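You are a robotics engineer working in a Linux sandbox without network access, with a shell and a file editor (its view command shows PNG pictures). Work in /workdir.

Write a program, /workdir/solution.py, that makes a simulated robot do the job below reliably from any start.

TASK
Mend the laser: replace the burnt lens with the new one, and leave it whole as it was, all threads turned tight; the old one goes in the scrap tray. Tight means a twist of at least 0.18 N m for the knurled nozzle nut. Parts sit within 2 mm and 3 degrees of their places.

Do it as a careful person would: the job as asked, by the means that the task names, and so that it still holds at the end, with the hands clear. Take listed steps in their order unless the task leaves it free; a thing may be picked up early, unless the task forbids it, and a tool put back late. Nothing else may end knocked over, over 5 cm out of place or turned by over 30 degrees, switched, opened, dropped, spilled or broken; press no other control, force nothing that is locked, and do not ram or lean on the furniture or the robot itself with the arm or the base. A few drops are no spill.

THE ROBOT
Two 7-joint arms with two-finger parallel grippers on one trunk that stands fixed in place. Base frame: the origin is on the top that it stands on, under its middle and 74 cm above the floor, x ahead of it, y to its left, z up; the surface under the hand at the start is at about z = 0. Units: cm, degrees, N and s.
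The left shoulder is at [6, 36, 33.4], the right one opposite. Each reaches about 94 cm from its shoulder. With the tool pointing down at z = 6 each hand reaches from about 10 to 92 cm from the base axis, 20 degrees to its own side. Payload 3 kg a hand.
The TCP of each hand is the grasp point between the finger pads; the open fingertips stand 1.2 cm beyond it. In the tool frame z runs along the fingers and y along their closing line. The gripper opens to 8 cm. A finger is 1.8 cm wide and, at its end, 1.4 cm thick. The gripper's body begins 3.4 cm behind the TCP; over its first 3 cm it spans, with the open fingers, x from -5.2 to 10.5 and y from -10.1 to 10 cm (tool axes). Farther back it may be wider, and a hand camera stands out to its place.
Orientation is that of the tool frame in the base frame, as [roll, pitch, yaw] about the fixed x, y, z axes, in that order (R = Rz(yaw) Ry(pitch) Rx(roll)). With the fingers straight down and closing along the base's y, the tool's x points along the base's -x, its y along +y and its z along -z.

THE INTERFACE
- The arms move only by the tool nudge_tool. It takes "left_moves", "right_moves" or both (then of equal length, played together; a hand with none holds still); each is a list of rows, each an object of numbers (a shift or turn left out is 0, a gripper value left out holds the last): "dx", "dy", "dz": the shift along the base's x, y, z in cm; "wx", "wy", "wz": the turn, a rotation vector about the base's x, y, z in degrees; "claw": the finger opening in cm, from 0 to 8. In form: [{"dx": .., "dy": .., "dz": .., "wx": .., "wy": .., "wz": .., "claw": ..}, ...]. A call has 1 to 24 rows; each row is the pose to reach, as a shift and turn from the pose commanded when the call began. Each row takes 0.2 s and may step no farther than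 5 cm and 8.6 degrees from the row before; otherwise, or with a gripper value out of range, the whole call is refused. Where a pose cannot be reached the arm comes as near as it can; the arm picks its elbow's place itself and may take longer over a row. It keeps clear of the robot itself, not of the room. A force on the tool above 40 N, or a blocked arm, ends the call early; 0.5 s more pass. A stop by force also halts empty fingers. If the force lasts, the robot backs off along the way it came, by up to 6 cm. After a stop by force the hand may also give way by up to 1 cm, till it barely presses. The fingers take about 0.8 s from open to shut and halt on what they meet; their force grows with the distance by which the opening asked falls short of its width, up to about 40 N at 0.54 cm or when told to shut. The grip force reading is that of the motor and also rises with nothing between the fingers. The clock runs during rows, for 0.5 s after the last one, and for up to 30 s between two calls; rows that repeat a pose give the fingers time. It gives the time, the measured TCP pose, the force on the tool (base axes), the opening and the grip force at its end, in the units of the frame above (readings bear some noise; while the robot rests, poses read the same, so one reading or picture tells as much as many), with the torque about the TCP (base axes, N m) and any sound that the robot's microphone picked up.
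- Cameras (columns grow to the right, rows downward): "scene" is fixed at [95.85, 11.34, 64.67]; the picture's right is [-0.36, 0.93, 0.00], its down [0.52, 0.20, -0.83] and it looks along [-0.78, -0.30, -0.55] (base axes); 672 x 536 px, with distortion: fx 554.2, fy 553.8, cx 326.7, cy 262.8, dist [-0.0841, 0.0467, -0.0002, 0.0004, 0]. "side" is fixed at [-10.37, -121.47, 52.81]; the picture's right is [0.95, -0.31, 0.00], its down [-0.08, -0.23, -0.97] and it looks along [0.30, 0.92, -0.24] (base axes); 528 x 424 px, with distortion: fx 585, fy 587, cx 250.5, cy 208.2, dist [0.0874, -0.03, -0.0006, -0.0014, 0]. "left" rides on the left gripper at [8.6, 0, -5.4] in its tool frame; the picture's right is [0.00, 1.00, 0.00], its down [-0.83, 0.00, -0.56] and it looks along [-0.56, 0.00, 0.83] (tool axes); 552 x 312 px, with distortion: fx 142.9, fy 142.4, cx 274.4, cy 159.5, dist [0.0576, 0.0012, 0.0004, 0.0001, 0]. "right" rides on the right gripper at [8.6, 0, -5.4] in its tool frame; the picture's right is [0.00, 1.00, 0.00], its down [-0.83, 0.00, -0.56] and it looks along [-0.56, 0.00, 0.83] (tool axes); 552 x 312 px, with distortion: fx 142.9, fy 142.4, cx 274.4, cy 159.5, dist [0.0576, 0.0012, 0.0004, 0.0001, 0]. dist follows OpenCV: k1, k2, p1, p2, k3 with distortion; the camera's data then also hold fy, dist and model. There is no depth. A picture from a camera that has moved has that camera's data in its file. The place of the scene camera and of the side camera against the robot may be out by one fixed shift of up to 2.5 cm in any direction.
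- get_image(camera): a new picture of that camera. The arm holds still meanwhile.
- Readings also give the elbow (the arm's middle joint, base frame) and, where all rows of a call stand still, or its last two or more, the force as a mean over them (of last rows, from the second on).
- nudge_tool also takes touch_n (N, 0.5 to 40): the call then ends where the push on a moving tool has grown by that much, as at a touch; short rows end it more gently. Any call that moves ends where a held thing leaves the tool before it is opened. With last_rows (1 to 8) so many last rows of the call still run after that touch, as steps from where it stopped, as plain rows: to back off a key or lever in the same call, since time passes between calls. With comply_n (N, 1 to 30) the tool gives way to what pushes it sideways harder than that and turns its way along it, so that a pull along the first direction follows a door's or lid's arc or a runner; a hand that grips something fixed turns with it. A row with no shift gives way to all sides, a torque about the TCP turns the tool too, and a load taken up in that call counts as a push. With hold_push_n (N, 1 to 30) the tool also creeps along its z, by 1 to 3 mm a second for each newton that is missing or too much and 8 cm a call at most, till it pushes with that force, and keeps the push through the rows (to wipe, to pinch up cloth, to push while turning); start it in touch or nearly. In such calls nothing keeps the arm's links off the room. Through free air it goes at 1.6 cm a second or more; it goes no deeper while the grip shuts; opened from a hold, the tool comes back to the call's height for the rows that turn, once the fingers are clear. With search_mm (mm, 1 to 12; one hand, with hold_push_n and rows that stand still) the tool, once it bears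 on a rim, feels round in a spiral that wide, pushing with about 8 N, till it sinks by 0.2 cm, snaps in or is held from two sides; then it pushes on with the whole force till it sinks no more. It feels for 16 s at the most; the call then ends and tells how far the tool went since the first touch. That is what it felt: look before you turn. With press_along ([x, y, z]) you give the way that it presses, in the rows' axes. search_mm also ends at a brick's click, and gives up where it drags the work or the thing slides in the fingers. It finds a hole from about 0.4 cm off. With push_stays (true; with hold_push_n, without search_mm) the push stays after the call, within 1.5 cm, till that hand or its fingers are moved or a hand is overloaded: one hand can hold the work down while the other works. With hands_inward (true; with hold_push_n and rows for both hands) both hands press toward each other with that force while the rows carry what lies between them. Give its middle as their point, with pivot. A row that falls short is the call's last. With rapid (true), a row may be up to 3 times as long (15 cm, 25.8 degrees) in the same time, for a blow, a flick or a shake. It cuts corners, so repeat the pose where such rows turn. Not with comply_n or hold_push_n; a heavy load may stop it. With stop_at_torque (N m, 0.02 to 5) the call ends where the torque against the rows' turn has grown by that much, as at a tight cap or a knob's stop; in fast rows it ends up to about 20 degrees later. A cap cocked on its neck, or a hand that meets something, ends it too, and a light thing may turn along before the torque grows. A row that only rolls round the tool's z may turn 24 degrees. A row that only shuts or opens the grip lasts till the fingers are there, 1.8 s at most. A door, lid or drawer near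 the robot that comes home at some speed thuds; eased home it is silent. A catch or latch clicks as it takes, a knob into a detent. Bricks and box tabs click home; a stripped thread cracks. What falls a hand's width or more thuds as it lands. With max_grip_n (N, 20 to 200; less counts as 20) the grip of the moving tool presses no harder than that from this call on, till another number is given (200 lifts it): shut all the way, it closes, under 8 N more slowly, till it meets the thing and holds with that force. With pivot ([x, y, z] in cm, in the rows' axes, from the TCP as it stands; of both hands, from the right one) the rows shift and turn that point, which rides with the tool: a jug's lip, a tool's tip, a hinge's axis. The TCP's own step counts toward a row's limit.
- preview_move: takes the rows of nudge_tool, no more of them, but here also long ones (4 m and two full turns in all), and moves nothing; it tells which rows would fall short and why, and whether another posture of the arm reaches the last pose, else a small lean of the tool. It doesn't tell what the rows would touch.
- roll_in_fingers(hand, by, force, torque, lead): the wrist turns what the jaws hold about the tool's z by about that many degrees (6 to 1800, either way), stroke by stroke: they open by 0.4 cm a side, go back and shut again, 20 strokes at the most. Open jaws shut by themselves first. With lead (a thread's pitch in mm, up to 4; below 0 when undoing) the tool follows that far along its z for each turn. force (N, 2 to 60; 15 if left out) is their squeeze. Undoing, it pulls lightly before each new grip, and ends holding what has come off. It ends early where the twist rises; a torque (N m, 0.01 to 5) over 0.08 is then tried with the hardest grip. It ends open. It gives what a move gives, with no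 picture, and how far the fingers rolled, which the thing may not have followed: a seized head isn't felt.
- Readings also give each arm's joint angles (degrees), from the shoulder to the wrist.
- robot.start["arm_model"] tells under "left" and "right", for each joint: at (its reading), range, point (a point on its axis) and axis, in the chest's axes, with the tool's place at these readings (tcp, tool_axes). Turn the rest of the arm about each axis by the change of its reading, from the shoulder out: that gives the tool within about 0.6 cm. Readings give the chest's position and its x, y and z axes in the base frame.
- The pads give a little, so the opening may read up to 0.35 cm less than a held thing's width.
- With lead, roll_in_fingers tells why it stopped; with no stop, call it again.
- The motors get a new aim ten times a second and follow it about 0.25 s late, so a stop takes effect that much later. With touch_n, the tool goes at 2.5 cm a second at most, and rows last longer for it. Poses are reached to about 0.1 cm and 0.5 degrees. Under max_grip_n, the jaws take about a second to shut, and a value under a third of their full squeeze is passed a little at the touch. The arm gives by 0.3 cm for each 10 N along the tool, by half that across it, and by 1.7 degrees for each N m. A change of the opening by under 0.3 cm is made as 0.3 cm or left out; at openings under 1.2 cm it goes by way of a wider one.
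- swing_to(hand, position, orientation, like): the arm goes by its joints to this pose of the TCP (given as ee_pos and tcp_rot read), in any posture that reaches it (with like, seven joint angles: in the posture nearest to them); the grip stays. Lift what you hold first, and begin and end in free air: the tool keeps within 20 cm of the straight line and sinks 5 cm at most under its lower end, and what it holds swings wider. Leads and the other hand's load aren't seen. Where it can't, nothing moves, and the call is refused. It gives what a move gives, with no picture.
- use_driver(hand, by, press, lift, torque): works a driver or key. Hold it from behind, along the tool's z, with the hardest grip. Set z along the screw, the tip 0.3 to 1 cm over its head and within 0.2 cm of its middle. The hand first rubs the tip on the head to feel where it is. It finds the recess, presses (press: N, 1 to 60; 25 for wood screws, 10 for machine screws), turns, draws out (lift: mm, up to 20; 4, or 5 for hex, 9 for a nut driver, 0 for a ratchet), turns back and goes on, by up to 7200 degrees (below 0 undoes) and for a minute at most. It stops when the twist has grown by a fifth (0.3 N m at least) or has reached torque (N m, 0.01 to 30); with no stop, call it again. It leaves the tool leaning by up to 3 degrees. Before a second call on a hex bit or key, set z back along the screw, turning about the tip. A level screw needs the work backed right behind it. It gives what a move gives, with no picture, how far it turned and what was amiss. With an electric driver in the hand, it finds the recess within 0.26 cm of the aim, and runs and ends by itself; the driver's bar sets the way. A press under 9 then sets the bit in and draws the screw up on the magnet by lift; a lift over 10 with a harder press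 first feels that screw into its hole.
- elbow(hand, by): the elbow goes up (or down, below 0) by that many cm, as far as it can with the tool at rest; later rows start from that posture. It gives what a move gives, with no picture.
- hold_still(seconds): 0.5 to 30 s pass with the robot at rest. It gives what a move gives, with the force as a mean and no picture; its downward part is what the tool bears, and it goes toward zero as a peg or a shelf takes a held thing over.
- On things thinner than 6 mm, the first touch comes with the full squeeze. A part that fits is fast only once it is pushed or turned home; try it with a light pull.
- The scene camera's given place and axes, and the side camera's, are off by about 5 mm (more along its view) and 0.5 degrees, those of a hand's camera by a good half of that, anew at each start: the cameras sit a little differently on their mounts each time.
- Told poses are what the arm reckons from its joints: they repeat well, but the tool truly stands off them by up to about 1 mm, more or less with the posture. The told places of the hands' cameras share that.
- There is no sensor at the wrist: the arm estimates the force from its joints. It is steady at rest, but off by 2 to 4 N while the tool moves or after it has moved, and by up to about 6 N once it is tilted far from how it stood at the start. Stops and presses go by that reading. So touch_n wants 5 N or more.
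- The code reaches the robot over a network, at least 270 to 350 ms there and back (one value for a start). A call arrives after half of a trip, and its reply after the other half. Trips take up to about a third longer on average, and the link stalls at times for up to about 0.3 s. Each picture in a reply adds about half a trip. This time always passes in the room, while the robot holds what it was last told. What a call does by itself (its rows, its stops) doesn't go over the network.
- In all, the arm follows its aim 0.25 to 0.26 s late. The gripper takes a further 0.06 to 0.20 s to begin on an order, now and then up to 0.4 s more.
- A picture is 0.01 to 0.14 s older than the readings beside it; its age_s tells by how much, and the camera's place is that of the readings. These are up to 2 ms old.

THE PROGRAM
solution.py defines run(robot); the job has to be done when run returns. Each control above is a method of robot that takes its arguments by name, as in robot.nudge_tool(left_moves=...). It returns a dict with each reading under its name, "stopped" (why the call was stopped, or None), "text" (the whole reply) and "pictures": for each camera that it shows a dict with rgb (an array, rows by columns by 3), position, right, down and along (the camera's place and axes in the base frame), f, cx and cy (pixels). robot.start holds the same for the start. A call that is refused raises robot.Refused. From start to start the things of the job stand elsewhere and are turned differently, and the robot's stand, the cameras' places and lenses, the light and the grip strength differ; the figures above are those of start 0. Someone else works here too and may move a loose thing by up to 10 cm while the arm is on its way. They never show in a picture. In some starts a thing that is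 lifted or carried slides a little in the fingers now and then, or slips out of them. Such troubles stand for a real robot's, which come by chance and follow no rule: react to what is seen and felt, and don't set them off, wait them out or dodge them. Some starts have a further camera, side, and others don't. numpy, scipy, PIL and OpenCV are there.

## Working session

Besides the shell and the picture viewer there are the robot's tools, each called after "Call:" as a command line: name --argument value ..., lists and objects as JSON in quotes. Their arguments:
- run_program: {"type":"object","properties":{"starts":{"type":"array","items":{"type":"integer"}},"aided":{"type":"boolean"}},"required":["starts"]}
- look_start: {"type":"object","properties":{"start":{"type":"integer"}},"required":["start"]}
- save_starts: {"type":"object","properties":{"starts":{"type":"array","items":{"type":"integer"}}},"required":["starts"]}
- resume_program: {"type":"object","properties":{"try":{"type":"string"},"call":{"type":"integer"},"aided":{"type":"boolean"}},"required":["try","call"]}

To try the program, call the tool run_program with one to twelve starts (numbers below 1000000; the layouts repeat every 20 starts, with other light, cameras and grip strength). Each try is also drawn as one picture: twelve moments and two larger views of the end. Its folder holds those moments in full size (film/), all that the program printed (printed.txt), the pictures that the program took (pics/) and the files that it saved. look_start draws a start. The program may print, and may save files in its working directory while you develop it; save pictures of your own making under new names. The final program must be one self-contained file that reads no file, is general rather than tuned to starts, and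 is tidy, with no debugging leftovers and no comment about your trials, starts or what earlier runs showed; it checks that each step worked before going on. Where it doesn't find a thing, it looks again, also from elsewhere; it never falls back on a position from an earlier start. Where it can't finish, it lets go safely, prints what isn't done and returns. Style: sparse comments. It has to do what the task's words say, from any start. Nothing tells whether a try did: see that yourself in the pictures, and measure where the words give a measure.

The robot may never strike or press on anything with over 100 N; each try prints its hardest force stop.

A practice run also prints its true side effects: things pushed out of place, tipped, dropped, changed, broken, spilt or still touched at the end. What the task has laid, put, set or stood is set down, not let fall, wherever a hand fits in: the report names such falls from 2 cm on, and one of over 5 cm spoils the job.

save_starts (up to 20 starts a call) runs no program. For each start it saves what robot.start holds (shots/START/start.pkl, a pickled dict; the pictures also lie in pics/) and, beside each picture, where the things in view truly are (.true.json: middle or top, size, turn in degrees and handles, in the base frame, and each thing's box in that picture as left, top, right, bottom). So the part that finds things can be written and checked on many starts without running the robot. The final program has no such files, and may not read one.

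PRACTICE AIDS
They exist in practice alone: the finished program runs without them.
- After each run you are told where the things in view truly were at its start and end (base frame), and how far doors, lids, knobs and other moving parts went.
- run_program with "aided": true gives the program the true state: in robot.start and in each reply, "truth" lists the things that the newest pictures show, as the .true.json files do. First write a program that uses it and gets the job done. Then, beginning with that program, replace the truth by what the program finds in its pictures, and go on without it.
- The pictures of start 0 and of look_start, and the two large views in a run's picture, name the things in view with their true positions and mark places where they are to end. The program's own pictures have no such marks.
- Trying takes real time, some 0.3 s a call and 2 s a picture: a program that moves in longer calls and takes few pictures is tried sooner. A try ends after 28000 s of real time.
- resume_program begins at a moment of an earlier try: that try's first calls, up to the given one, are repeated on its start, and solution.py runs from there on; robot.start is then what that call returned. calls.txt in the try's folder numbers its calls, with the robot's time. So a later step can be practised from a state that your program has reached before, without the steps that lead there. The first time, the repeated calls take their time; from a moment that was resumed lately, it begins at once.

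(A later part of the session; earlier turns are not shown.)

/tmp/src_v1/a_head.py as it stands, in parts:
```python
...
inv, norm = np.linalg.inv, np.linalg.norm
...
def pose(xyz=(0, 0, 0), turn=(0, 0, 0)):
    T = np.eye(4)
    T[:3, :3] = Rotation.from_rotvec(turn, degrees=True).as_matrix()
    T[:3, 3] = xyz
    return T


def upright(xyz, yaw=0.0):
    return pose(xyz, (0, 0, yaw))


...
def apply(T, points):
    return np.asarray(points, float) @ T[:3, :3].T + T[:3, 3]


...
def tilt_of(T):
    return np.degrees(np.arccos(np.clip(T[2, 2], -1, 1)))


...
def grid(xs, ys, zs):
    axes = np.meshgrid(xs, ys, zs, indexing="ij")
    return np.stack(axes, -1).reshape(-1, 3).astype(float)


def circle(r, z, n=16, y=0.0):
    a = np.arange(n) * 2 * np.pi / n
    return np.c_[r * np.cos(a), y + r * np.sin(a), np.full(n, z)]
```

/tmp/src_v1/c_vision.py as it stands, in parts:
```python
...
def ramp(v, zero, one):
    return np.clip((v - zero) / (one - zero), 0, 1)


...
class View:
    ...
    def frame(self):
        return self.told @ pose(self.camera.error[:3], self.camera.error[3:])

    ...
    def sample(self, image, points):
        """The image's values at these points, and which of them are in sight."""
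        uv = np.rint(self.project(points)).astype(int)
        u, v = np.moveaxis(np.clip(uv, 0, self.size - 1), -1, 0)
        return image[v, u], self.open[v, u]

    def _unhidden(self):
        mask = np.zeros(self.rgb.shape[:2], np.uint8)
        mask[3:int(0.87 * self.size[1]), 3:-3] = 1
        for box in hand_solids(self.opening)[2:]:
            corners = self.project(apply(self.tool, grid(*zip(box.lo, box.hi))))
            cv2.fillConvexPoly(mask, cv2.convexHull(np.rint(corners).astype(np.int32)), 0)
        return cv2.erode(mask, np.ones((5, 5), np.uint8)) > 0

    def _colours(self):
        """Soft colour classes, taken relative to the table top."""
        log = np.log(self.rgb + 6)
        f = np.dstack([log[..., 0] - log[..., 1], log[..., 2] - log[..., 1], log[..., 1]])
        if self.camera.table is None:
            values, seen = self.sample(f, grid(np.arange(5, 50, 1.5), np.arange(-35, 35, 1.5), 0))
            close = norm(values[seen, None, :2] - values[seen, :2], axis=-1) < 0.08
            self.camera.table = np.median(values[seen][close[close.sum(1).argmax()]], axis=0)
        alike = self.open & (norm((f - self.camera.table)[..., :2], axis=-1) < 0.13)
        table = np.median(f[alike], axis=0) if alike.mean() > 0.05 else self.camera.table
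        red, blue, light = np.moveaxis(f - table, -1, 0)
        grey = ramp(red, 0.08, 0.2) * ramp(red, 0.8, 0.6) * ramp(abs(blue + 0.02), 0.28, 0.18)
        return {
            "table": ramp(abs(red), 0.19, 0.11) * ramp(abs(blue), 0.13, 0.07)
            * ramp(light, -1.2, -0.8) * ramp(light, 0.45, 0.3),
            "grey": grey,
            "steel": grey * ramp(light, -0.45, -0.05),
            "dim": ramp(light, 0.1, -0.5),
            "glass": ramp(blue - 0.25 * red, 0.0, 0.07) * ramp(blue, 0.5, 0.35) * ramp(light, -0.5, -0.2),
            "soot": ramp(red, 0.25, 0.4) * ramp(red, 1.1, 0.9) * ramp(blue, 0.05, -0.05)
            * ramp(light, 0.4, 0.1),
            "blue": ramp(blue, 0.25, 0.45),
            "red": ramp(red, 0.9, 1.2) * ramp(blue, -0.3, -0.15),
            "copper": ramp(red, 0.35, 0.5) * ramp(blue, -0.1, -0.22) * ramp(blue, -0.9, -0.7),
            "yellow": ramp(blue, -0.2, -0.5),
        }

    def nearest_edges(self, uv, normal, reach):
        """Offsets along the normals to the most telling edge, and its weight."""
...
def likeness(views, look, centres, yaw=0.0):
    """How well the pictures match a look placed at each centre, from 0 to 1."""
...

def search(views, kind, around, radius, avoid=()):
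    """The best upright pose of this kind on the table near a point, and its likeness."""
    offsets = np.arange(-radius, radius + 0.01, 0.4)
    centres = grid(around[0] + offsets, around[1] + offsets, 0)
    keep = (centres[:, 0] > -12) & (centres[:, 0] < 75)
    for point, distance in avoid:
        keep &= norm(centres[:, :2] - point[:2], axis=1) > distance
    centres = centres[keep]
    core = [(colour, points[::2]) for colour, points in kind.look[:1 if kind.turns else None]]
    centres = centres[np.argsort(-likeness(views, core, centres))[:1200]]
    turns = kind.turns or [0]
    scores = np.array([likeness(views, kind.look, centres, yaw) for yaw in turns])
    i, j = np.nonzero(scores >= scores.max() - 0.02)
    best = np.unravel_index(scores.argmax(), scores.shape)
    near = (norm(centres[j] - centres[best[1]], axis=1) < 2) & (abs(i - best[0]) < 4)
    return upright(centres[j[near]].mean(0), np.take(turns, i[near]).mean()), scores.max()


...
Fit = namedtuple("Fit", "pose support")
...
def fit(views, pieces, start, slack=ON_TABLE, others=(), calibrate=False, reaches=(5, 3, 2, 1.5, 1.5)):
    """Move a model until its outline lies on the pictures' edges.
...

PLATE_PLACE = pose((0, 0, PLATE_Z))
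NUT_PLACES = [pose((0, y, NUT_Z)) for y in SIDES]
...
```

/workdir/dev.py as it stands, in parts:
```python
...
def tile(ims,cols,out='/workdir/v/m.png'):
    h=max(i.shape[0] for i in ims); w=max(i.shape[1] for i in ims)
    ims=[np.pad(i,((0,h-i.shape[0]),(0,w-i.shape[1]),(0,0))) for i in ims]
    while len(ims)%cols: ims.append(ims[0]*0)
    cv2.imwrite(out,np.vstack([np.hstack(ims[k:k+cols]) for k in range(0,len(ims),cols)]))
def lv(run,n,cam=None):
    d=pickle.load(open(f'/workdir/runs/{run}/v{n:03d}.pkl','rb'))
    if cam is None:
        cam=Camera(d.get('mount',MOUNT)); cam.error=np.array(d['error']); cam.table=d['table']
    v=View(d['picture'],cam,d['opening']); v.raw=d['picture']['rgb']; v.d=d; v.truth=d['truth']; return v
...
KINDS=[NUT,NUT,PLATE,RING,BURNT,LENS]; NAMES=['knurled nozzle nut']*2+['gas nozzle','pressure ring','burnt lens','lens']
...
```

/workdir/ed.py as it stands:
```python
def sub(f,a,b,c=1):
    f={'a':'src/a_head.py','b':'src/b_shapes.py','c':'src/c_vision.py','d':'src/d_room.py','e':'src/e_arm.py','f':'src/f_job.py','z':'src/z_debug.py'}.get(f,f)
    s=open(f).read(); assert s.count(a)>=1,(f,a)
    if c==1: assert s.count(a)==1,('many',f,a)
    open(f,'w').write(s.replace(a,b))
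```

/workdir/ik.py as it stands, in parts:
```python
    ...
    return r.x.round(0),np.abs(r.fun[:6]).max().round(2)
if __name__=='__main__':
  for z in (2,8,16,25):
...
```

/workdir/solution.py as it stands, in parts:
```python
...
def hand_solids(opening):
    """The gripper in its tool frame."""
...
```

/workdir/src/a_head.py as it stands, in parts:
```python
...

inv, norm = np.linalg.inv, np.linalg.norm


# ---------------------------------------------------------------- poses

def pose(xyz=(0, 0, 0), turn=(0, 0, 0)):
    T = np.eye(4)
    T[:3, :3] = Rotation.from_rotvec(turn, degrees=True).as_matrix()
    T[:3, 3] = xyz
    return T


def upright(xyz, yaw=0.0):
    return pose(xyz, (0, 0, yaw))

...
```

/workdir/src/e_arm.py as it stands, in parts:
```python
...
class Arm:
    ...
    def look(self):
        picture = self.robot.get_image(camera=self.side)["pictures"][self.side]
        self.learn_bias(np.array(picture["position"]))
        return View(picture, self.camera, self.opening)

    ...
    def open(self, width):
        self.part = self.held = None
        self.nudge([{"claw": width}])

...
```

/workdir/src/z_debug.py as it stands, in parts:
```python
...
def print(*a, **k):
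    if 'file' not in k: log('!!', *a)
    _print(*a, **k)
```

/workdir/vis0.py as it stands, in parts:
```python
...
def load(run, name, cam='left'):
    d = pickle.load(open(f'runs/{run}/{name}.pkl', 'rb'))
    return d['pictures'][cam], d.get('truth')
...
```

```bash
cd /workdir; cat > src/b_shapes.py <<'E'
# ---------------------------------------------------------------- shapes

class Solid:
    def contains(self, P, grow=0.0):
        return self.overshoot(P).max(-1) < grow

    def distance(self, P):
        q = self.overshoot(P)
        return norm(np.maximum(q, 0), axis=-1) + np.minimum(q.max(-1), 0)


class Box(Solid):
    def __init__(self, lo, hi, edges="top"):
        self.lo, self.hi, self.edges = np.minimum(lo, hi), np.maximum(lo, hi), edges

    def overshoot(self, P):
        return np.maximum(self.lo - P, P - self.hi)

    def skin(self, spacing):
        P = grid(*(np.linspace(a, b, int((b - a) / spacing) + 2) for a, b in zip(self.lo, self.hi)))
        return P[~self.contains(P, -0.01)]

    def outline(self, eye, edges):
        """Points and tangents along the rims."""
        for z in [self.hi[2]] * ("top" in edges) + [self.lo[2]] * ("bottom" in edges):
            for k in (0, 1):
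                along = np.arange(self.lo[k] + 0.4, self.hi[k] - 0.3, 0.3)
                for side in (self.lo, self.hi):
                    P = np.tile([side[0], side[1], z], (len(along), 1)).astype(float)
                    P[:, k] = along
                    yield P, np.tile(np.eye(3)[k], (len(along), 1))


class Round(Solid):
    """An upright cylinder or cone, with an optional bore."""

    def __init__(self, z0, z1, r0, r1=None, y=0.0, bore=0.0, edges=ALL_EDGES):
        self.z0, self.z1, self.r0, self.r1 = z0, z1, r0, r0 if r1 is None else r1
        self.y, self.bore, self.edges = y, bore, edges
        self.lo, self.hi = np.array([-r0, y - r0, z0]), np.array([r0, y + r0, z1])

    def radius(self, z):
        return np.interp(z, (self.z0, self.z1), (self.r0, self.r1))

    def overshoot(self, P):
        z = P[..., 2]
        return np.stack([np.hypot(P[..., 0], P[..., 1] - self.y) - self.radius(z),
                         np.maximum(self.z0 - z, z - self.z1)], -1)

    def skin(self, spacing):
        return np.vstack([circle(self.radius(z), z, int(6.3 * self.r0 / spacing) + 6, self.y)
                          for z in np.linspace(self.z0, self.z1, int((self.z1 - self.z0) / spacing) + 2)])

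    def outline(self, eye, edges):
        rims = [(self.r1, self.z1), (self.bore, self.z1)] * ("top" in edges)
        rims += [(self.r0, self.z0), (self.bore, self.z0)] * ("bottom" in edges)
        for r, z in rims:
            if r:
                P = circle(r, z, int(14 + 24 * r), self.y)
                yield P, np.c_[self.y - P[:, 1], P[:, 0], np.zeros(len(P))] / r
        slope = (self.r1 - self.r0) / (self.z1 - self.z0)
        cos = (self.r0 + slope * (eye[2] - self.z0)) / np.hypot(eye[0], eye[1] - self.y)
        if "sides" in edges and abs(cos) < 0.9:
            h = np.arange(0.2, self.z1 - self.z0 - 0.1, 0.2)[:, None]
            for a in np.arctan2(eye[1] - self.y, eye[0]) + np.arccos(cos) * np.array([1, -1]):
                out = np.array([np.cos(a), np.sin(a), 0])
                up = slope * out + (0, 0, 1)
                yield self.r0 * out + (0, self.y, self.z0) + h * up, np.tile(up, (len(h), 1))


def skin(solids, spacing=1.2):
    return np.vstack([solid.skin(spacing) for solid in solids])


def distance_to(things, points):
    """The signed distance of points from things given as (kind, pose)."""
    return np.min([solid.distance(apply(inv(T), points)) for kind, T in things for solid in kind.solids], 0)


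class Kind:
    """A kind of thing: its solids and its look as (colour, points).

    A loose part is gripped by its waist, with the TCP at grip_z when it stands. Its look is given
    about the waist, and tilts are the ways in which it may come to lie.
    """

    def __init__(self, solids, look, width=0.0, waist=0.0, grip_z=0.0, tilts=(0,)):
        self.solids, self.look, self.width = solids, look, width
        self.waist, self.grip_z, self.tilts = waist, grip_z, tilts
        self.height = max(s.hi[2] for s in solids)
        self.round = all(isinstance(s, Round) for s in solids)


def patch(colour, inner, outer):
    return [(colour, circle(inner, 0.3, 8)), ("not " + colour, circle(outer, 0, 12))]


NUT = Kind([Round(0, 0.65, 0.75, edges=""), Round(0.65, 1.54, 1.28)],
           patch("black", 0.7, 2.2), 2.6, 1.1, 1.6, (0, 45, 90, 135, 180))
RING = Kind([Round(0, 0.6, 2.05, bore=1.5, edges=""), Round(0.6, 1.7, 2.6, bore=1.5)],
            patch("blue", 2.05, 3.8), 5.2, 1.15, 2.0, (0, 45, 90, 135, 180))
CELL = [Round(0, 1.9, 2.6, bore=2.1, edges="top sides")]
LENS = Kind(CELL, patch("glass", 1.2, 3.2), 5.2, 0.95, 1.97, (0, 35, 75))
BURNT = Kind(CELL, patch("soot", 1.2, 3.6), 5.2, 0.95, 1.97, (0, 35, 75))
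PLATE = Kind([Box((-2.7, -6.9, 0), (2.7, 6.9, 0.8)), Round(0.8, 3.1, 1.57, edges="sides"),
              Round(3.1, 6.03, 1.57, 0.63, edges="top sides")],
             patch("copper", 0.8, 4.0), 3.2, 2.6, 2.9, (0, 112))
TRAY = Kind([Box((5.1 * s, -6.5, 0), (5.5 * s, 6.5, 2.8)) for s in (-1, 1)]
            + [Box((-5.5, 6.1 * s, 0), (5.5, 6.5 * s, 2.8)) for s in (-1, 1)]
            + [Box((-5.5, -6.5, 0), (5.5, 6.5, TRAY_FLOOR), "")],
            [("red", grid((-4.6, -2, 2, 4.6), (-5.6, -2, 2, 5.6), 2.6)),
             ("table", np.r_[grid((-6.8, 6.8), (-5, 0, 5), 2), grid((-4, 0, 4), (-7.8, 7.8), 2)])])
BODY = Kind([Box((-6, -10, 0), (6, 10, 0.8)), Box((-4, -7, 0), (4, 7, 6), ""),
             Box((-3.2, -8.2, 0), (3.2, 8.2, 4), ""), Box((4, -1.9, 0), (11.7, 1.9, 5.2), ""),
             Round(6, 6.6, 3.25, edges="")]
            + [Round(6, STUD_TOP, 0.5, y=y, edges="") for y in STUD_YS], [])
HEAD = Kind(BODY.solids + [Round(6, 9, 2.6, edges="")],
            [("copper", circle(0.7, 12.5, 8)),
             ("dim", np.vstack([circle(0.8, 11.4, 8, y) for y in STUD_YS])),
             ("steel", grid((-2.1, 2.1), (-3.6, -2.6, 2.6, 3.6), 9.8)),
             ("steel", grid((-5.3, 5.3), (-9.3, 9.3), 0.8)),
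             ("yellow", grid((10.4, 11), (-0.4, 0.4), 3.6))])
PLATE_PLACE = pose((0, 0, PLATE_Z))
NUT_PLACES = [pose((0, y, NUT_Z)) for y in STUD_YS]
WHOLE_HEAD = [(HEAD, np.eye(4)), (PLATE, PLATE_PLACE)] + [(NUT, p) for p in NUT_PLACES]


def fingers(opening):
    y = opening / 2
    return [box for s in (-1, 1) for box in (
        Box((-0.95, s * (y - 0.05), -1.0), (0.95, s * (y + 1.45), 1.2)),
        Box((-1.05, s * (y + 0.3), -2.0), (1.05, s * (y + 2.2), -0.4)),
        Box((-1.1, s * (y + 0.3), -3.4), (1.1, s * (y + 2.7), -1.6)))]


PALM = [Box((-3.2, -10.2, -12), (3.2, 10.2, -3.4)), Box((-5.3, -2.2, -9), (0, 2.2, -4.5))]
HAND_CAMERA = [Box((6.8, -1.8, -9), (11, 1.8, -4.5)), Box((3, -1, -12), (9, 1, -7))]
WRIST = [Round(-30, -12, 6.5)]


E
cat > /tmp/p3.py <<'E'
exec(open('/workdir/ed.py').read())
sub('a','''inv, norm = np.linalg.inv, np.linalg.norm
''','''inv, norm = np.linalg.inv, np.linalg.norm

# The laser head, measured from the middle of its foot.
LENS_Z, RING_Z, PLATE_Z, NUT_Z = 6.0, 7.3, 9.0, 9.8
STUD_YS, STUD_TOP = (-5.5, 5.5), 11.2
PITCH, THREAD_DEPTH = 0.1, 0.63
TRAY_FLOOR = 0.4

ABOVE_NOZZLE = 11.85  # the lowest TCP at a nut that keeps the palm off the nozzle's tip
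NUT_OPENING = 3.25  # any wider, and a finger brushes the nozzle as the wrist rolls
TIGHT = 0.2  # N m

ALL_EDGES = "top bottom sides"
''')
sub('c','hand_solids(self.opening)[2:]','fingers(self.opening)')
s=open('src/c_vision.py').read()
s=s[:s.index('PLATE_PLACE =')]
s=s.replace('''        return {
            "table"''','''        colours = {
            "table"''')
s=s.replace('''            "grey": grey,
''','')
s=s.replace('''            "dim": ramp(light, 0.1, -0.5),
''','''            "dim": ramp(light, 0.1, -0.5),
            "black": ramp(light, -0.45, -0.8) * ramp(red, 0.6, 0.45) * ramp(blue, 0.3, 0.18),
''')
s=s.replace('''ramp(blue - 0.25 * red, 0.0, 0.07) * ramp(blue, 0.5, 0.35) * ramp(light, -0.5, -0.2)''','''ramp(blue - 0.15 * red, 0.04, 0.1) * ramp(blue, 0.4, 0.25) * ramp(light, -0.7, -0.4)''')
s=s.replace('''ramp(red, 0.25, 0.4) * ramp(red, 1.1, 0.9) * ramp(blue, 0.05, -0.05)
            * ramp(light, 0.4, 0.1),''','''ramp(red, 0.3, 0.4) * ramp(red, 1.0, 0.8) * ramp(blue, -0.035, -0.08)
            * ramp(light, 0.3, 0.0),''')
s=s.replace('''            "yellow": ramp(blue, -0.2, -0.5),
        }
''','''            "yellow": ramp(blue, -0.2, -0.5),
        }
        return {**colours, **{"not " + name: 1 - image for name, image in colours.items()}}
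''')
i=s.index('def search'); j=s.index('Fit = ')
s=s[:i]+'''def search(views, kind, around, radius):
    """The best upright pose of the head or the tray near a point, and its likeness."""
    offsets = np.arange(-radius, radius + 0.01, 0.4)
    centres = grid(around[0] + offsets, around[1] + offsets, 0)
    colour, points = kind.look[0]
    centres = centres[np.argsort(-likeness(views, [(colour, points[::2])], centres))[:1200]]
    turns = np.arange(0, 360, 4)
    scores = np.array([likeness(views, kind.look, centres, yaw) for yaw in turns])
    i, j = np.nonzero(scores >= scores.max() - 0.02)
    best = np.unravel_index(scores.argmax(), scores.shape)
    near = (norm(centres[j] - centres[best[1]], axis=1) < 2) & (abs(i - best[0]) < 4)
    return upright(centres[j[near]].mean(0), turns[i[near]].mean()), scores.max()


def patches(views, kind, centres):
    """Where among centres a part of this kind seems to lie, the likeliest place first."""
    scores = likeness(views, kind.look, centres)
    while scores.max() > 0.45:
        apart = norm(centres - centres[scores.argmax()], axis=1)
        yield centres[(apart < 1.5) & (scores > scores.max() - 0.05)].mean(0)
        scores[apart < 4] = 0


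def visible_outline(view, pieces, T, others):
    """Outline points and tangents, in the frame T, of pieces given as (kind, pose in T)."""
    eye = view.frame()[:3, 3]
    points, tangents = [], []
    for kind, place in pieces:
        fallen = tilt_of(T @ place) > 25
        for solid in kind.solids:
            for P, D in solid.outline(apply(inv(T @ place), eye), ALL_EDGES if fallen else solid.edges):
                points.append(apply(place, P))
                tangents.append(D @ place[:3, :3].T)
    points, tangents = np.vstack(points), np.vstack(tangents)
    P = apply(T, points)
    seen = view.sample(view.open, P)[1]
    rays = (eye - P) / norm(eye - P, axis=1, keepdims=True)
    marched = P[:, None] + np.r_[0.15:2:0.15, 2:18:0.4][:, None] * rays[:, None]
    for kind, place in [(k, T @ p) for k, p in pieces] + list(others):
        Q = apply(inv(place), marched)
        lo, hi = Q.min(0), Q.max(0)
        for solid in kind.solids:
            steps = np.all((hi > solid.lo) & (lo < solid.hi), axis=1)
            seen &= ~solid.contains(Q[:, steps], -0.02).any(1)
    return points[seen], tangents[seen]


'''+s[j:]
open('src/c_vision.py','w').write(s.rstrip()+'\n\n\n')
E
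python3 /tmp/p3.py
cat > /tmp/a5.py <<'E'
exec(open('/workdir/dev.py').read())
C=pickle.load(open('/tmp/C.pkl','rb'))
def things_of(c):
    return [(BODY,c['head'])]+[(k,p[0]) for i,(k,p) in enumerate(zip(KINDS+[TRAY],c['parts'])) if i!=c['idx'] and p[0] is not None]
def resting_places(kind,head,things):
    centres=np.r_[grid(np.arange(-10,70,0.5),np.arange(-55,55,0.5),kind.waist), apply(head,grid(np.arange(-9,9.1,0.5),np.arange(-11,11.1,0.5),np.arange(2,15,1.0)))]
    return centres[distance_to(things,centres)>0.2]
if __name__=='__main__':
  for k,c in enumerate(C):
    if c['centre'][2]<0: continue
    kind=KINDS[c['idx']]; vs=[lv(c['run'],n) for n in c['over']]; t=time.time()
    cs=resting_places(kind,c['head'],things_of(c)); out=[]
    for p,_ in zip(patches(vs,kind,cs),range(4)):
        e=p-c['centre']; out.append(('OK ' if norm(e[:2])<2 else '')+str((e if norm(e[:2])<2 else p).round(1))+' %.2f'%likeness(vs,kind.look,p[None])[0])
    print(k,c['idx'],c['tilt'],c['centre'],*out,'%.1fs'%(time.time()-t))
E
python3 /tmp/a5.py
```

```text
0 1 180 [27.3  5.7  0.8] [ 29.5 -22.    1.1] 1.02 OK [-0.1 -0.4  0.3] 1.01 [60.2 -5.3  1.1] 0.97 [60.9 35.1  1.1] 0.82 0.3s
1 2 11 [13.3 -3.9  3.5] OK [-0.3  0.  -0.9] 1.00 [ 60.2 -15.2   2.6] 0.91 [19.2 -6.  13.7] 0.73 [17.  -5.3  9.1] 0.71 0.2s
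2 3 0 [ 42.1 -12.9   0.9] OK [-0.1  0.   0.2] 1.02 [ 45.8 -11.5   1.2] 0.53 [41.  -9.   1.2] 0.49 [ 34.6 -11.3  12.1] 0.46 0.2s
3 4 0 [ 37.3 -13.5   1. ] OK [ 0.3 -0.1 -0. ] 0.97 [ 59.2 -14.5   1. ] 0.88 [ 52.1 -18.2   1. ] 0.90 [51.4 -9.6  1. ] 0.89 0.2s
4 5 171 [16.7 -8.   1.4] OK [ 0.  -0.2 -0. ] 0.85 OK [ 1.4 -0.2  4.1] 0.76 [ 44. -15.   1.] 0.63 [19.7 -8.5  9.3] 0.70 0.2s
5 0 180 [ 25.6 -13.9   0.8] OK [0.1 0.2 0.3] 1.02 [30.6  4.1 12. ] 0.92 [66.6 36.5  1.1] 0.86 [65.6 41.1  1.1] 0.83 0.2s
6 1 0 [32.8  4.4 10.6] OK [0.1 0.  0.4] 0.97 OK [ 1.   0.5 -3.6] 0.86 [65.8 40.8  1.1] 0.81 [61.3 -7.8  1.1] 0.77 0.2s
7 2 0 [10.2 -1.5  3. ] OK [-0.4  0.  -0.4] 1.00 [ 44.  -20.2   2.6] 0.78 [56.   8.6  2.6] 0.73 [ 54.  -24.8   2.6] 0.75 0.2s
8 3 38 [23.4 -2.8  7.8] OK [-0.2 -0.  -0.2] 0.92 [21.2 -1.8  1.6] 0.78 OK [-0.7  0.2  3.4] 0.72 [21.3 -5.3  4. ] 0.57 0.2s
9 4 0 [23.8 -6.4  7.6] OK [-0. -0.  2.] 0.98 [48.4 -9.6  1. ] 0.88 [52.2  0.1  1. ] 0.83 [ 59.3 -29.2   0.9] 0.84 0.2s
10 5 0 [24.4 -6.2  9.5] OK [-0.4 -0.1 -0.2] 0.84 OK [ 1.  -0.5  4.1] 0.73 [21.3 -5.2  2.4] 0.72 [21.1 -5.  12.5] 0.63 0.2s
12 1 90 [23.4 19.8  1.3] OK [-0.2 -0.1 -0.2] 1.01 [35.1  2.   1.4] 0.83 [49.2  7.4  1.1] 0.80 [31.4  1.5 11.5] 0.73 0.2s
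13 3 0 [11.3  5.   0.9] OK [-0.1 -0.2  0.2] 1.01 [17.1  1.6 10. ] 0.45 [10.   1.2  1.2] 0.53 [7.5 6.  1.2] 0.50 0.2s
14 4 90 [28.2  3.8  8.6] [50.2 -4.5  1. ] 0.88 [61.5 24.2  0.9] 0.86 [62.1 13.6  1. ] 0.85 [ 59.7 -17.3   1. ] 0.72 0.2s
15 5 28 [10.7  2.9  2. ] OK [-0.9 -0.4 -1. ] 0.81 [8.5 8.3 1. ] 0.62 [16.9  0.4 13.7] 0.33 [12.5 10.2  0.9] 0.42 0.2s
16 0 0 [ 28.1 -11.8  10.6] OK [-0.1 -0.   0.4] 0.98 [25.9  0.5 10. ] 0.98 [61.2 35.3  1.1] 0.88 [62.  31.   1.1] 0.85 0.2s
17 1 0 [44.4  0.   0.8] OK [-0.2 -0.2  0.3] 1.02 [69.2 11.   1.1] 0.85 [61.  35.2  1.1] 0.84 [ 28.  -11.3  12. ] 0.84 0.2s
18 2 112 [  8.1 -12.3   1.7] OK [-0.2 -0.1  0.9] 1.02 [63.4  0.9  2.6] 0.98 [ 48.  -14.5   2.6] 0.81 [61.6 14.8  2.6] 0.63 0.2s
19 3 0 [ 39.6 -12.7   0.9] OK [-0.6 -0.1  0.2] 0.70 [ 34.7 -11.3   8.5] 0.48 0.2s
20 4 180 [ 6.6 -5.   1. ] OK [-0.3  0.2 -0.1] 1.02 [ 65.5 -22.2   1. ] 0.90 [57.4  5.7  1. ] 0.87 [51.3 -2.8  0.9] 0.87 0.2s
21 0 44 [ 25.5 -18.3   1.1] [26.1  5.4 10. ] 1.00 [69.  12.8  1.1] 0.98 OK [0.  0.8 0. ] 0.92 [60.9 40.7  1.1] 0.79 0.2s
22 1 44 [43.   8.3  1.1] OK [ 0.  -0.1  0. ] 1.00 [18.8  0.7 13.5] 0.83 [50.  -3.5  1.1] 0.82 [54.3  1.5  1.1] 0.77 0.2s
23 3 0 [28.  -0.7  8.8] OK [0.1 0.1 1.2] 1.01 [29.8 -1.6 14. ] 0.77 [26.2  2.2  7.3] 0.47 [30.4 -3.3  7.7] 0.54 0.2s
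24 5 0 [24.6  0.8  8.9] OK [-0.2  0.4 -1.2] 1.02 OK [-0.2 -0.3  3.1] 0.88 [21.4  2.8  2.3] 0.70 [32.1 -2.1  6. ] 0.65 0.2s
25 0 90 [ 38.4 -17.7   1.3] [67.   8.3  1.1] 0.97 OK [-0.1  0.5 -0.2] 1.02 [31.4 -5.9 12. ] 0.83 [38.8 50.3  1.1] 0.86 0.2s
26 1 180 [47.4  4.3  0.8] OK [-0.2  0.   0.3] 1.02 [40.2 51.   1.1] 0.91 [32.5 51.   1.1] 0.86 [55.2 51.5  1.1] 0.83 0.2s
27 2 140 [46.6 -5.5  2.7] [60.5 -7.6  2.6] 1.00 [ 58.5 -26.8   2.6] 0.71 [ 49.8 -23.2   2.6] 0.73 [57.3  7.2  2.6] 0.67 0.2s
28 3 180 [41.  -5.2  0.9] OK [ 0.  -0.   0.2] 1.02 [38.6 -5.4  5.8] 0.77 [37.9 -6.6 10. ] 0.51 [39.3 -8.4  2.7] 0.49 0.2s
29 4 0 [ 40.5 -25.5   1. ] OK [ 0.  -0.2 -0.1] 1.01 [ 58.  -10.5   0.9] 0.85 [66.5  5.8  1. ] 0.88 [ 51.  -11.2   0.9] 0.82 0.2s
30 5 14 [ 31.  -12.1   7.6] OK [ 0.2  0.4 -0.1] 1.02 OK [ 0.9 -0.1  3.6] 0.79 [ 29.1 -11.4  14. ] 0.66 [18.1 32.9  1. ] 0.59 0.2s
31 0 180 [ 45.6 -22.3   0.8] [61.  16.8  1.1] 1.02 OK [-0.6  0.6  0.3] 0.97 [31.1  4.  12. ] 0.87 [66.  39.   1.1] 0.84 0.2s
32 1 0 [32.6  5.  10.6] [60.8 13.   1.1] 1.02 OK [-0.2  0.   0.4] 1.01 [65.9 40.4  1.1] 0.84 OK [ 0.3  0.3 -3.6] 0.83 0.2s
33 3 0 [40.1 -8.2  0.9] OK [-0.1  0.3  0.5] 0.98 [38.2 -7.1  5.3] 0.73 [37.7 -5.8  9.2] 0.57 [ 39.7 -11.    4.5] 0.49 0.3s
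34 4 169 [22.3 -1.2  1.4] [52.5 -3.8  1. ] 0.94 [52.6  5.7  1. ] 0.90 OK [-0.1 -0.3 -0.4] 0.80 [61.9 25.5  1. ] 0.84 0.2s
35 5 144 [22.6 -5.   2.3] OK [ 0.  -0.5 -0.5] 0.98 OK [ 1.6 -0.5  4. ] 0.78 [39.9 -6.5  2.5] 0.70 [44.  -8.5  1. ] 0.62 0.2s
36 0 180 [28.9 -9.7  0.8] [59.  21.   1.1] 1.02 OK [0.1 0.4 0.3] 0.98 [31.1  9.  12. ] 0.92 [66.4 42.1  1.1] 0.85 0.2s
37 3 180 [ 43.2 -46.    0.9] OK [-0.2  0.8  0.2] 1.02 [ 40.9 -42.    1.2] 0.54 [ 45.2 -42.    1.2] 0.50 [ 45.  -49.    1.2] 0.46 0.2s
38 4 168 [21.9  0.4  1.5] [49.5  2.   0.9] 0.94 OK [ 0.2 -0.  -0.2] 0.91 [58.8  7.5  1. ] 0.88 [50.  11.8  0.9] 0.90 0.3s
39 5 158 [24.2  0.5  2.8] OK [0.1 0.1 1.1] 0.73 OK [-0.6  0.1  5.7] 0.73 [ 46.  -47.5   1. ] 0.60 [ 41. -49.   1.] 0.58 0.3s
40 0 180 [ 27.6 -23.9   0.8] [62.4 27.5  1.1] 0.98 OK [-0.1  0.4  0.3] 0.94 [25.5 -1.  12. ] 0.88 [ 6.8 54.5  1.1] 0.78 0.3s
```

```bash
cd /workdir; cat >> src/c_vision.py <<'E'
def fit_lying(views, kind, centre, things):
    """The pose of a part that lies near centre, any way up, on the table or on things."""
    down = pose((0, 0, -kind.waist))
    points = skin(kind.solids, 0.5)

    def merit(found):
        P = apply(found.pose @ down, points)
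        gap = min(P[:, 2].min(), distance_to(things, P).min())
        return found.support - 0.3 * np.clip(abs(gap) - 0.15, 0, 0.7) - 0.002 * tilt_of(found.pose) / 18

    starts = [upright(centre, yaw) @ pose(turn=(0, tilt, 0)) for tilt in kind.tilts
              for yaw in (range(0, 360, 45 if kind.round else 22) if tilt % 180 or not kind.round else [0])]
    slack = (1, 1, 1, 20, 20, 1e-3 if kind.round else 20)
    rough = [fit(views, [(kind, down)], T, slack, reaches=(7, 5, 3, 2)) for T in starts]
    fine = [fit(views, [(kind, down)], f.pose, slack, things, reaches=(3, 2, 1.5, 1.5))
            for f in sorted(rough, key=merit)[-5:]]
    best = max(fine, key=merit)
    DBG[:] = sorted([(round(merit(f), 2), round(f.support, 2), int(tilt_of(f.pose))) for f in fine])[::-1]
    return Fit(best.pose @ down, best.support)
DBG = []


E
cat > /tmp/a6.py <<'E'
exec(open('/tmp/a5.py').read().split("if __name__")[0])
sel=[int(a) for a in sys.argv[1:]]
ims=[]
for k,c in enumerate(C):
    if c['centre'][2]<0 or (sel and k not in sel): continue
    kind=KINDS[c['idx']]; vs=[lv(c['run'],n) for n in c['close']]; t=time.time(); th=things_of(c)
    cs=resting_places(kind,c['head'],th); cs=cs[norm(cs[:,:2]-c['centre'][:2],axis=1)<4]
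    p=next(patches(vs,kind,cs),None)
    if p is None: print(k,'no patch'); continue
    T,s=fit_lying(vs,kind,p,th)
    e=apply(T,(0,0,kind.height/2))-c['centre']; tt=min(c['tilt'],180-c['tilt']) if c['idx']>3 else c['tilt']
    print(k,c['idx'],'tilt',c['tilt'],'got %.0f'%tilt_of(T),'BAD' if abs(tilt_of(T)-tt)>10 or norm(e)>0.5 else '','patch',(p-c['centre']).round(1),'err',e.round(2),*DBG[:4],'%.1fs'%(time.time()-t))
E
python3 /tmp/a6.py | sed 's/np.float64//g'
```

```text
0 1 tilt 180 got 6 BAD patch [-0.1 -0.   0.3] err [-0.14 -0.02 -0.74] ((0.62), (0.81), 6) ((0.61), (0.81), 6) ((0.61), (0.8), 7) ((0.61), (0.8), 6) 0.7s
1 2 tilt 11 got 11  patch [ 0.1 -0.2 -0.9] err [-0.1   0.01 -0.07] ((0.93), (0.93), 10) ((0.93), (0.93), 10) ((0.93), (0.93), 10) ((0.92), (0.92), 10) 1.6s
2 3 tilt 0 got 1  patch [-0.  -0.   0.3] err [-0.12 -0.02 -0.23] ((0.87), (0.89), 1) ((0.87), (0.89), 1) ((0.87), (0.89), 0) ((0.87), (0.88), 0) 1.1s
3 4 tilt 0 got 9  patch [-0.1  0.1 -0.1] err [-0.13  0.01 -0.35] ((0.58), (0.74), 8) ((0.43), (0.64), 18) ((0.39), (0.6), 29) ((0.38), (0.59), 21) 0.6s
4 5 tilt 171 got 5  patch [ 0.2 -0.5  0.6] err [-0.01 -0.03  0.08] ((0.46), (0.53), 4) ((0.43), (0.5), 17) ((0.37), (0.44), 19) ((0.33), (0.4), 36) 0.6s
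5 0 tilt 180 got 178  patch [0.1 0.2 0.3] err [0.1  0.07 0.05] ((0.74), (0.76), 177) ((0.73), (0.88), 3) ((0.73), (0.87), 2) ((0.72), (0.87), 4) 0.6s
6 1 tilt 0 got 2  patch [ 0.  -0.1  0.4] err [ 0.12  0.05 -0.03] ((0.86), (0.87), 1) ((0.86), (0.86), 2) ((0.86), (0.86), 1) ((0.86), (0.86), 1) 0.6s
7 2 tilt 0 got 0  patch [ 0.5  0.1 -0.4] err [-0.06 -0.06 -0.02] ((0.67), (0.67), 0) ((0.67), (0.67), 0) ((0.67), (0.67), 0) ((0.66), (0.66), 0) 1.3s
8 3 tilt 38 got 39  patch [-0.   0.   0.2] err [-0.07 -0.09 -0.01] ((0.81), (0.82), 39) ((0.69), (0.69), 35) ((0.49), (0.51), 139) ((0.44), (0.52), 43) 1.2s
9 4 tilt 0 got 0  patch [ 0.  -0.1  0.9] err [-0.1   0.09 -0.01] ((0.65), (0.76), 0) ((0.45), (0.5), 33) ((0.41), (0.53), 36) ((0.41), (0.45), 37) 0.6s
10 5 tilt 0 got 1  patch [0.2 0.2 0.5] err [-0.14 -0.04 -0.07] ((0.91), (0.91), 0) ((0.39), (0.54), 12) ((0.34), (0.44), 34) ((0.34), (0.44), 32) 0.6s
12 1 tilt 90 got 90  patch [-0.2 -0.1 -0.2] err [-0.19 -0.06 -0.12] ((0.78), (0.79), 90) ((0.6), (0.61), 27) ((0.6), (0.61), 21) ((0.56), (0.57), 28) 0.6s
13 3 tilt 0 got 0  patch [-0.2  0.   0.3] err [-0.08 -0.17 -0.06] ((0.88), (0.88), 0) ((0.35), (0.48), 178) ((0.31), (0.46), 23) ((0.27), (0.48), 29) 1.1s
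14 4 tilt 90 got 67 BAD patch [-1.   3.3 -4.1] err [-1.1   3.55 -3.48] ((0.32), (0.35), 66) ((0.28), (0.49), 75) ((0.24), (0.46), 30) ((0.14), (0.35), 46) 0.6s
15 5 tilt 28 got 29  patch [ 0.7 -1.3 -1. ] err [-0.05 -0.08 -0.09] ((0.74), (0.79), 29) ((0.72), (0.79), 29) ((0.33), (0.54), 25) ((0.24), (0.46), 61) 0.8s
16 0 tilt 0 got 2  patch [-0.2  0.2  0.4] err [-0.13 -0.03  0.02] ((0.9), (0.9), 2) ((0.9), (0.9), 2) ((0.9), (0.9), 1) ((0.9), (0.9), 1) 0.7s
17 1 tilt 0 got 8  patch [-0.1  0.2  0.3] err [-0.15  0.   -0.19] ((0.88), (0.91), 7) ((0.87), (0.9), 7) ((0.87), (0.9), 7) ((0.86), (0.89), 8) 0.7s
18 2 tilt 112 got 112  patch [0.3 0.1 0.9] err [-0.07 -0.03  0.  ] ((0.79), (0.8), 111) ((0.64), (0.65), 112) ((0.16), (0.17), 113) ((0.15), (0.16), 11) 1.7s
19 3 tilt 0 got 0  patch [-0.1 -0.1  0.3] err [-0.13 -0.06 -0.18] ((0.95), (0.95), 0) ((0.94), (0.94), 0) ((0.94), (0.94), 0) ((0.94), (0.94), 0) 1.2s
20 4 tilt 180 got 0 BAD patch [-0.2  0.1 -0. ] err [ 0.13 -0.08 -1.25] ((0.79), (1.0), 0) ((0.79), (1.0), 0) ((0.79), (1.0), 0) ((0.79), (1.0), 0) 0.5s
21 0 tilt 44 got 44  patch [-0.2  0.8  0. ] err [ 0.09 -0.14 -0.06] ((0.62), (0.83), 43) ((0.61), (0.82), 43) ((0.48), (0.69), 18) ((0.41), (0.62), 18) 0.6s
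22 1 tilt 44 got 42  patch [ 0.2 -0.1  0. ] err [ 0.03 -0.13 -0.08] ((0.89), (0.89), 42) ((0.71), (0.71), 18) ((0.7), (0.7), 16) ((0.68), (0.68), 16) 0.6s
23 3 tilt 0 got 2  patch [0.1 0.1 1.2] err [ 0.08 -0.11 -0.07] ((0.83), (0.88), 1) ((0.31), (0.44), 177) ((0.23), (0.3), 51) ((0.2), (0.29), 133) 1.2s
24 5 tilt 0 got 1  patch [0.2 0.1 1.1] err [ 0.07 -0.08 -0.09] ((0.89), (0.97), 0) ((0.34), (0.45), 30) ((0.32), (0.47), 32) ((0.3), (0.4), 27) 0.7s
25 0 tilt 90 got 143 BAD patch [ 1.7 -2.2 11.7] err [ 1.21 -1.93 11.71] ((0.17), (0.4), 143) ((0.16), (0.38), 36) ((0.13), (0.34), 51) ((0.12), (0.34), 135) 0.6s
26 1 tilt 180 got 12 BAD patch [0.4 0.2 0.3] err [ 0.15  0.17 -0.8 ] ((0.55), (0.76), 11) ((0.54), (0.75), 13) ((0.54), (0.75), 12) ((0.53), (0.74), 11) 0.6s
27 2 tilt 140 got 109 BAD patch [ 0.6 -1.2 -0.1] err [ 0.71 -1.86 -0.67] ((0.23), (0.24), 108) ((0.2), (0.28), 113) ((0.17), (0.18), 106) ((0.16), (0.16), 2) 1.5s
28 3 tilt 180 got 176  patch [0.2 0.  0.2] err [ 0.13  0.14 -0.09] ((0.56), (0.6), 175) ((0.27), (0.49), 55) ((0.26), (0.41), 12) ((0.21), (0.38), 46) 1.1s
29 4 tilt 0 got 9  patch [ 0.1  0.2 -0. ] err [ 0.08  0.08 -0.3 ] ((0.61), (0.76), 8) ((0.39), (0.6), 22) ((0.36), (0.58), 33) ((0.36), (0.57), 37) 0.6s
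30 5 tilt 14 got 14  patch [0.1 0.5 0.1] err [ 0.09  0.08 -0.08] ((0.77), (0.81), 13) ((0.76), (0.8), 13) ((0.41), (0.47), 22) ((0.41), (0.46), 19) 0.6s
31 0 tilt 180 got 2 BAD patch [-0.1  0.1  0.3] err [-0.15  0.04 -0.66] ((0.74), (0.89), 1) ((0.71), (0.88), 8) ((0.69), (0.86), 8) ((0.65), (0.84), 11) 0.6s
32 1 tilt 0 got 3  patch [-0.2  0.   0.4] err [-0.18  0.05 -0.03] ((0.87), (0.87), 3) ((0.86), (0.86), 3) ((0.86), (0.86), 3) ((0.86), (0.86), 2) 0.7s
33 3 tilt 0 got 1  patch [-0.1  0.1  0.3] err [-0.07  0.03 -0.07] ((0.84), (0.84), 0) ((0.84), (0.84), 0) ((0.37), (0.47), 19) ((0.32), (0.45), 178) 1.2s
34 4 tilt 169 got 7  patch [ 0.1 -0.1  0.6] err [ 0.06 -0.14  0.28] ((0.58), (0.58), 7) ((0.51), (0.57), 16) ((0.43), (0.45), 32) ((0.41), (0.44), 21) 0.7s
35 5 tilt 144 got 36  patch [ 0.  -0.5  0.4] err [-0.14  0.07 -0.14] ((0.64), (0.65), 35) ((0.59), (0.63), 30) ((0.59), (0.6), 38) ((0.51), (0.55), 33) 0.7s
36 0 tilt 180 got 177  patch [ 0.1 -0.1  0.3] err [ 0.08 -0.02  0.08] ((0.79), (0.81), 177) ((0.74), (0.88), 4) ((0.74), (0.88), 4) ((0.74), (0.88), 3) 0.7s
37 3 tilt 180 got 179  patch [0.  0.  0.2] err [ 0.05  0.06 -0.03] ((0.83), (0.85), 179) ((0.61), (0.76), 1) ((0.23), (0.45), 146) ((0.23), (0.45), 38) 1.3s
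38 4 tilt 168 got 9  patch [ 0.3 -0.   0.1] err [ 0.06 -0.01 -0.13] ((0.75), (0.76), 8) ((0.62), (0.69), 18) ((0.6), (0.66), 17) ((0.49), (0.63), 24) 0.6s
39 5 tilt 158 got 24  patch [0.2 0.2 0.2] err [ 0.03 -0.01 -0.03] ((0.77), (0.77), 24) ((0.74), (0.74), 24) ((0.72), (0.74), 21) ((0.42), (0.47), 64) 0.6s
40 0 tilt 180 got 178  patch [-0.1  0.1  0.3] err [ 0.08 -0.    0.04] ((0.74), (0.76), 178) ((0.69), (0.84), 4) ((0.66), (0.82), 8) ((0.64), (0.82), 10) 0.6s
```

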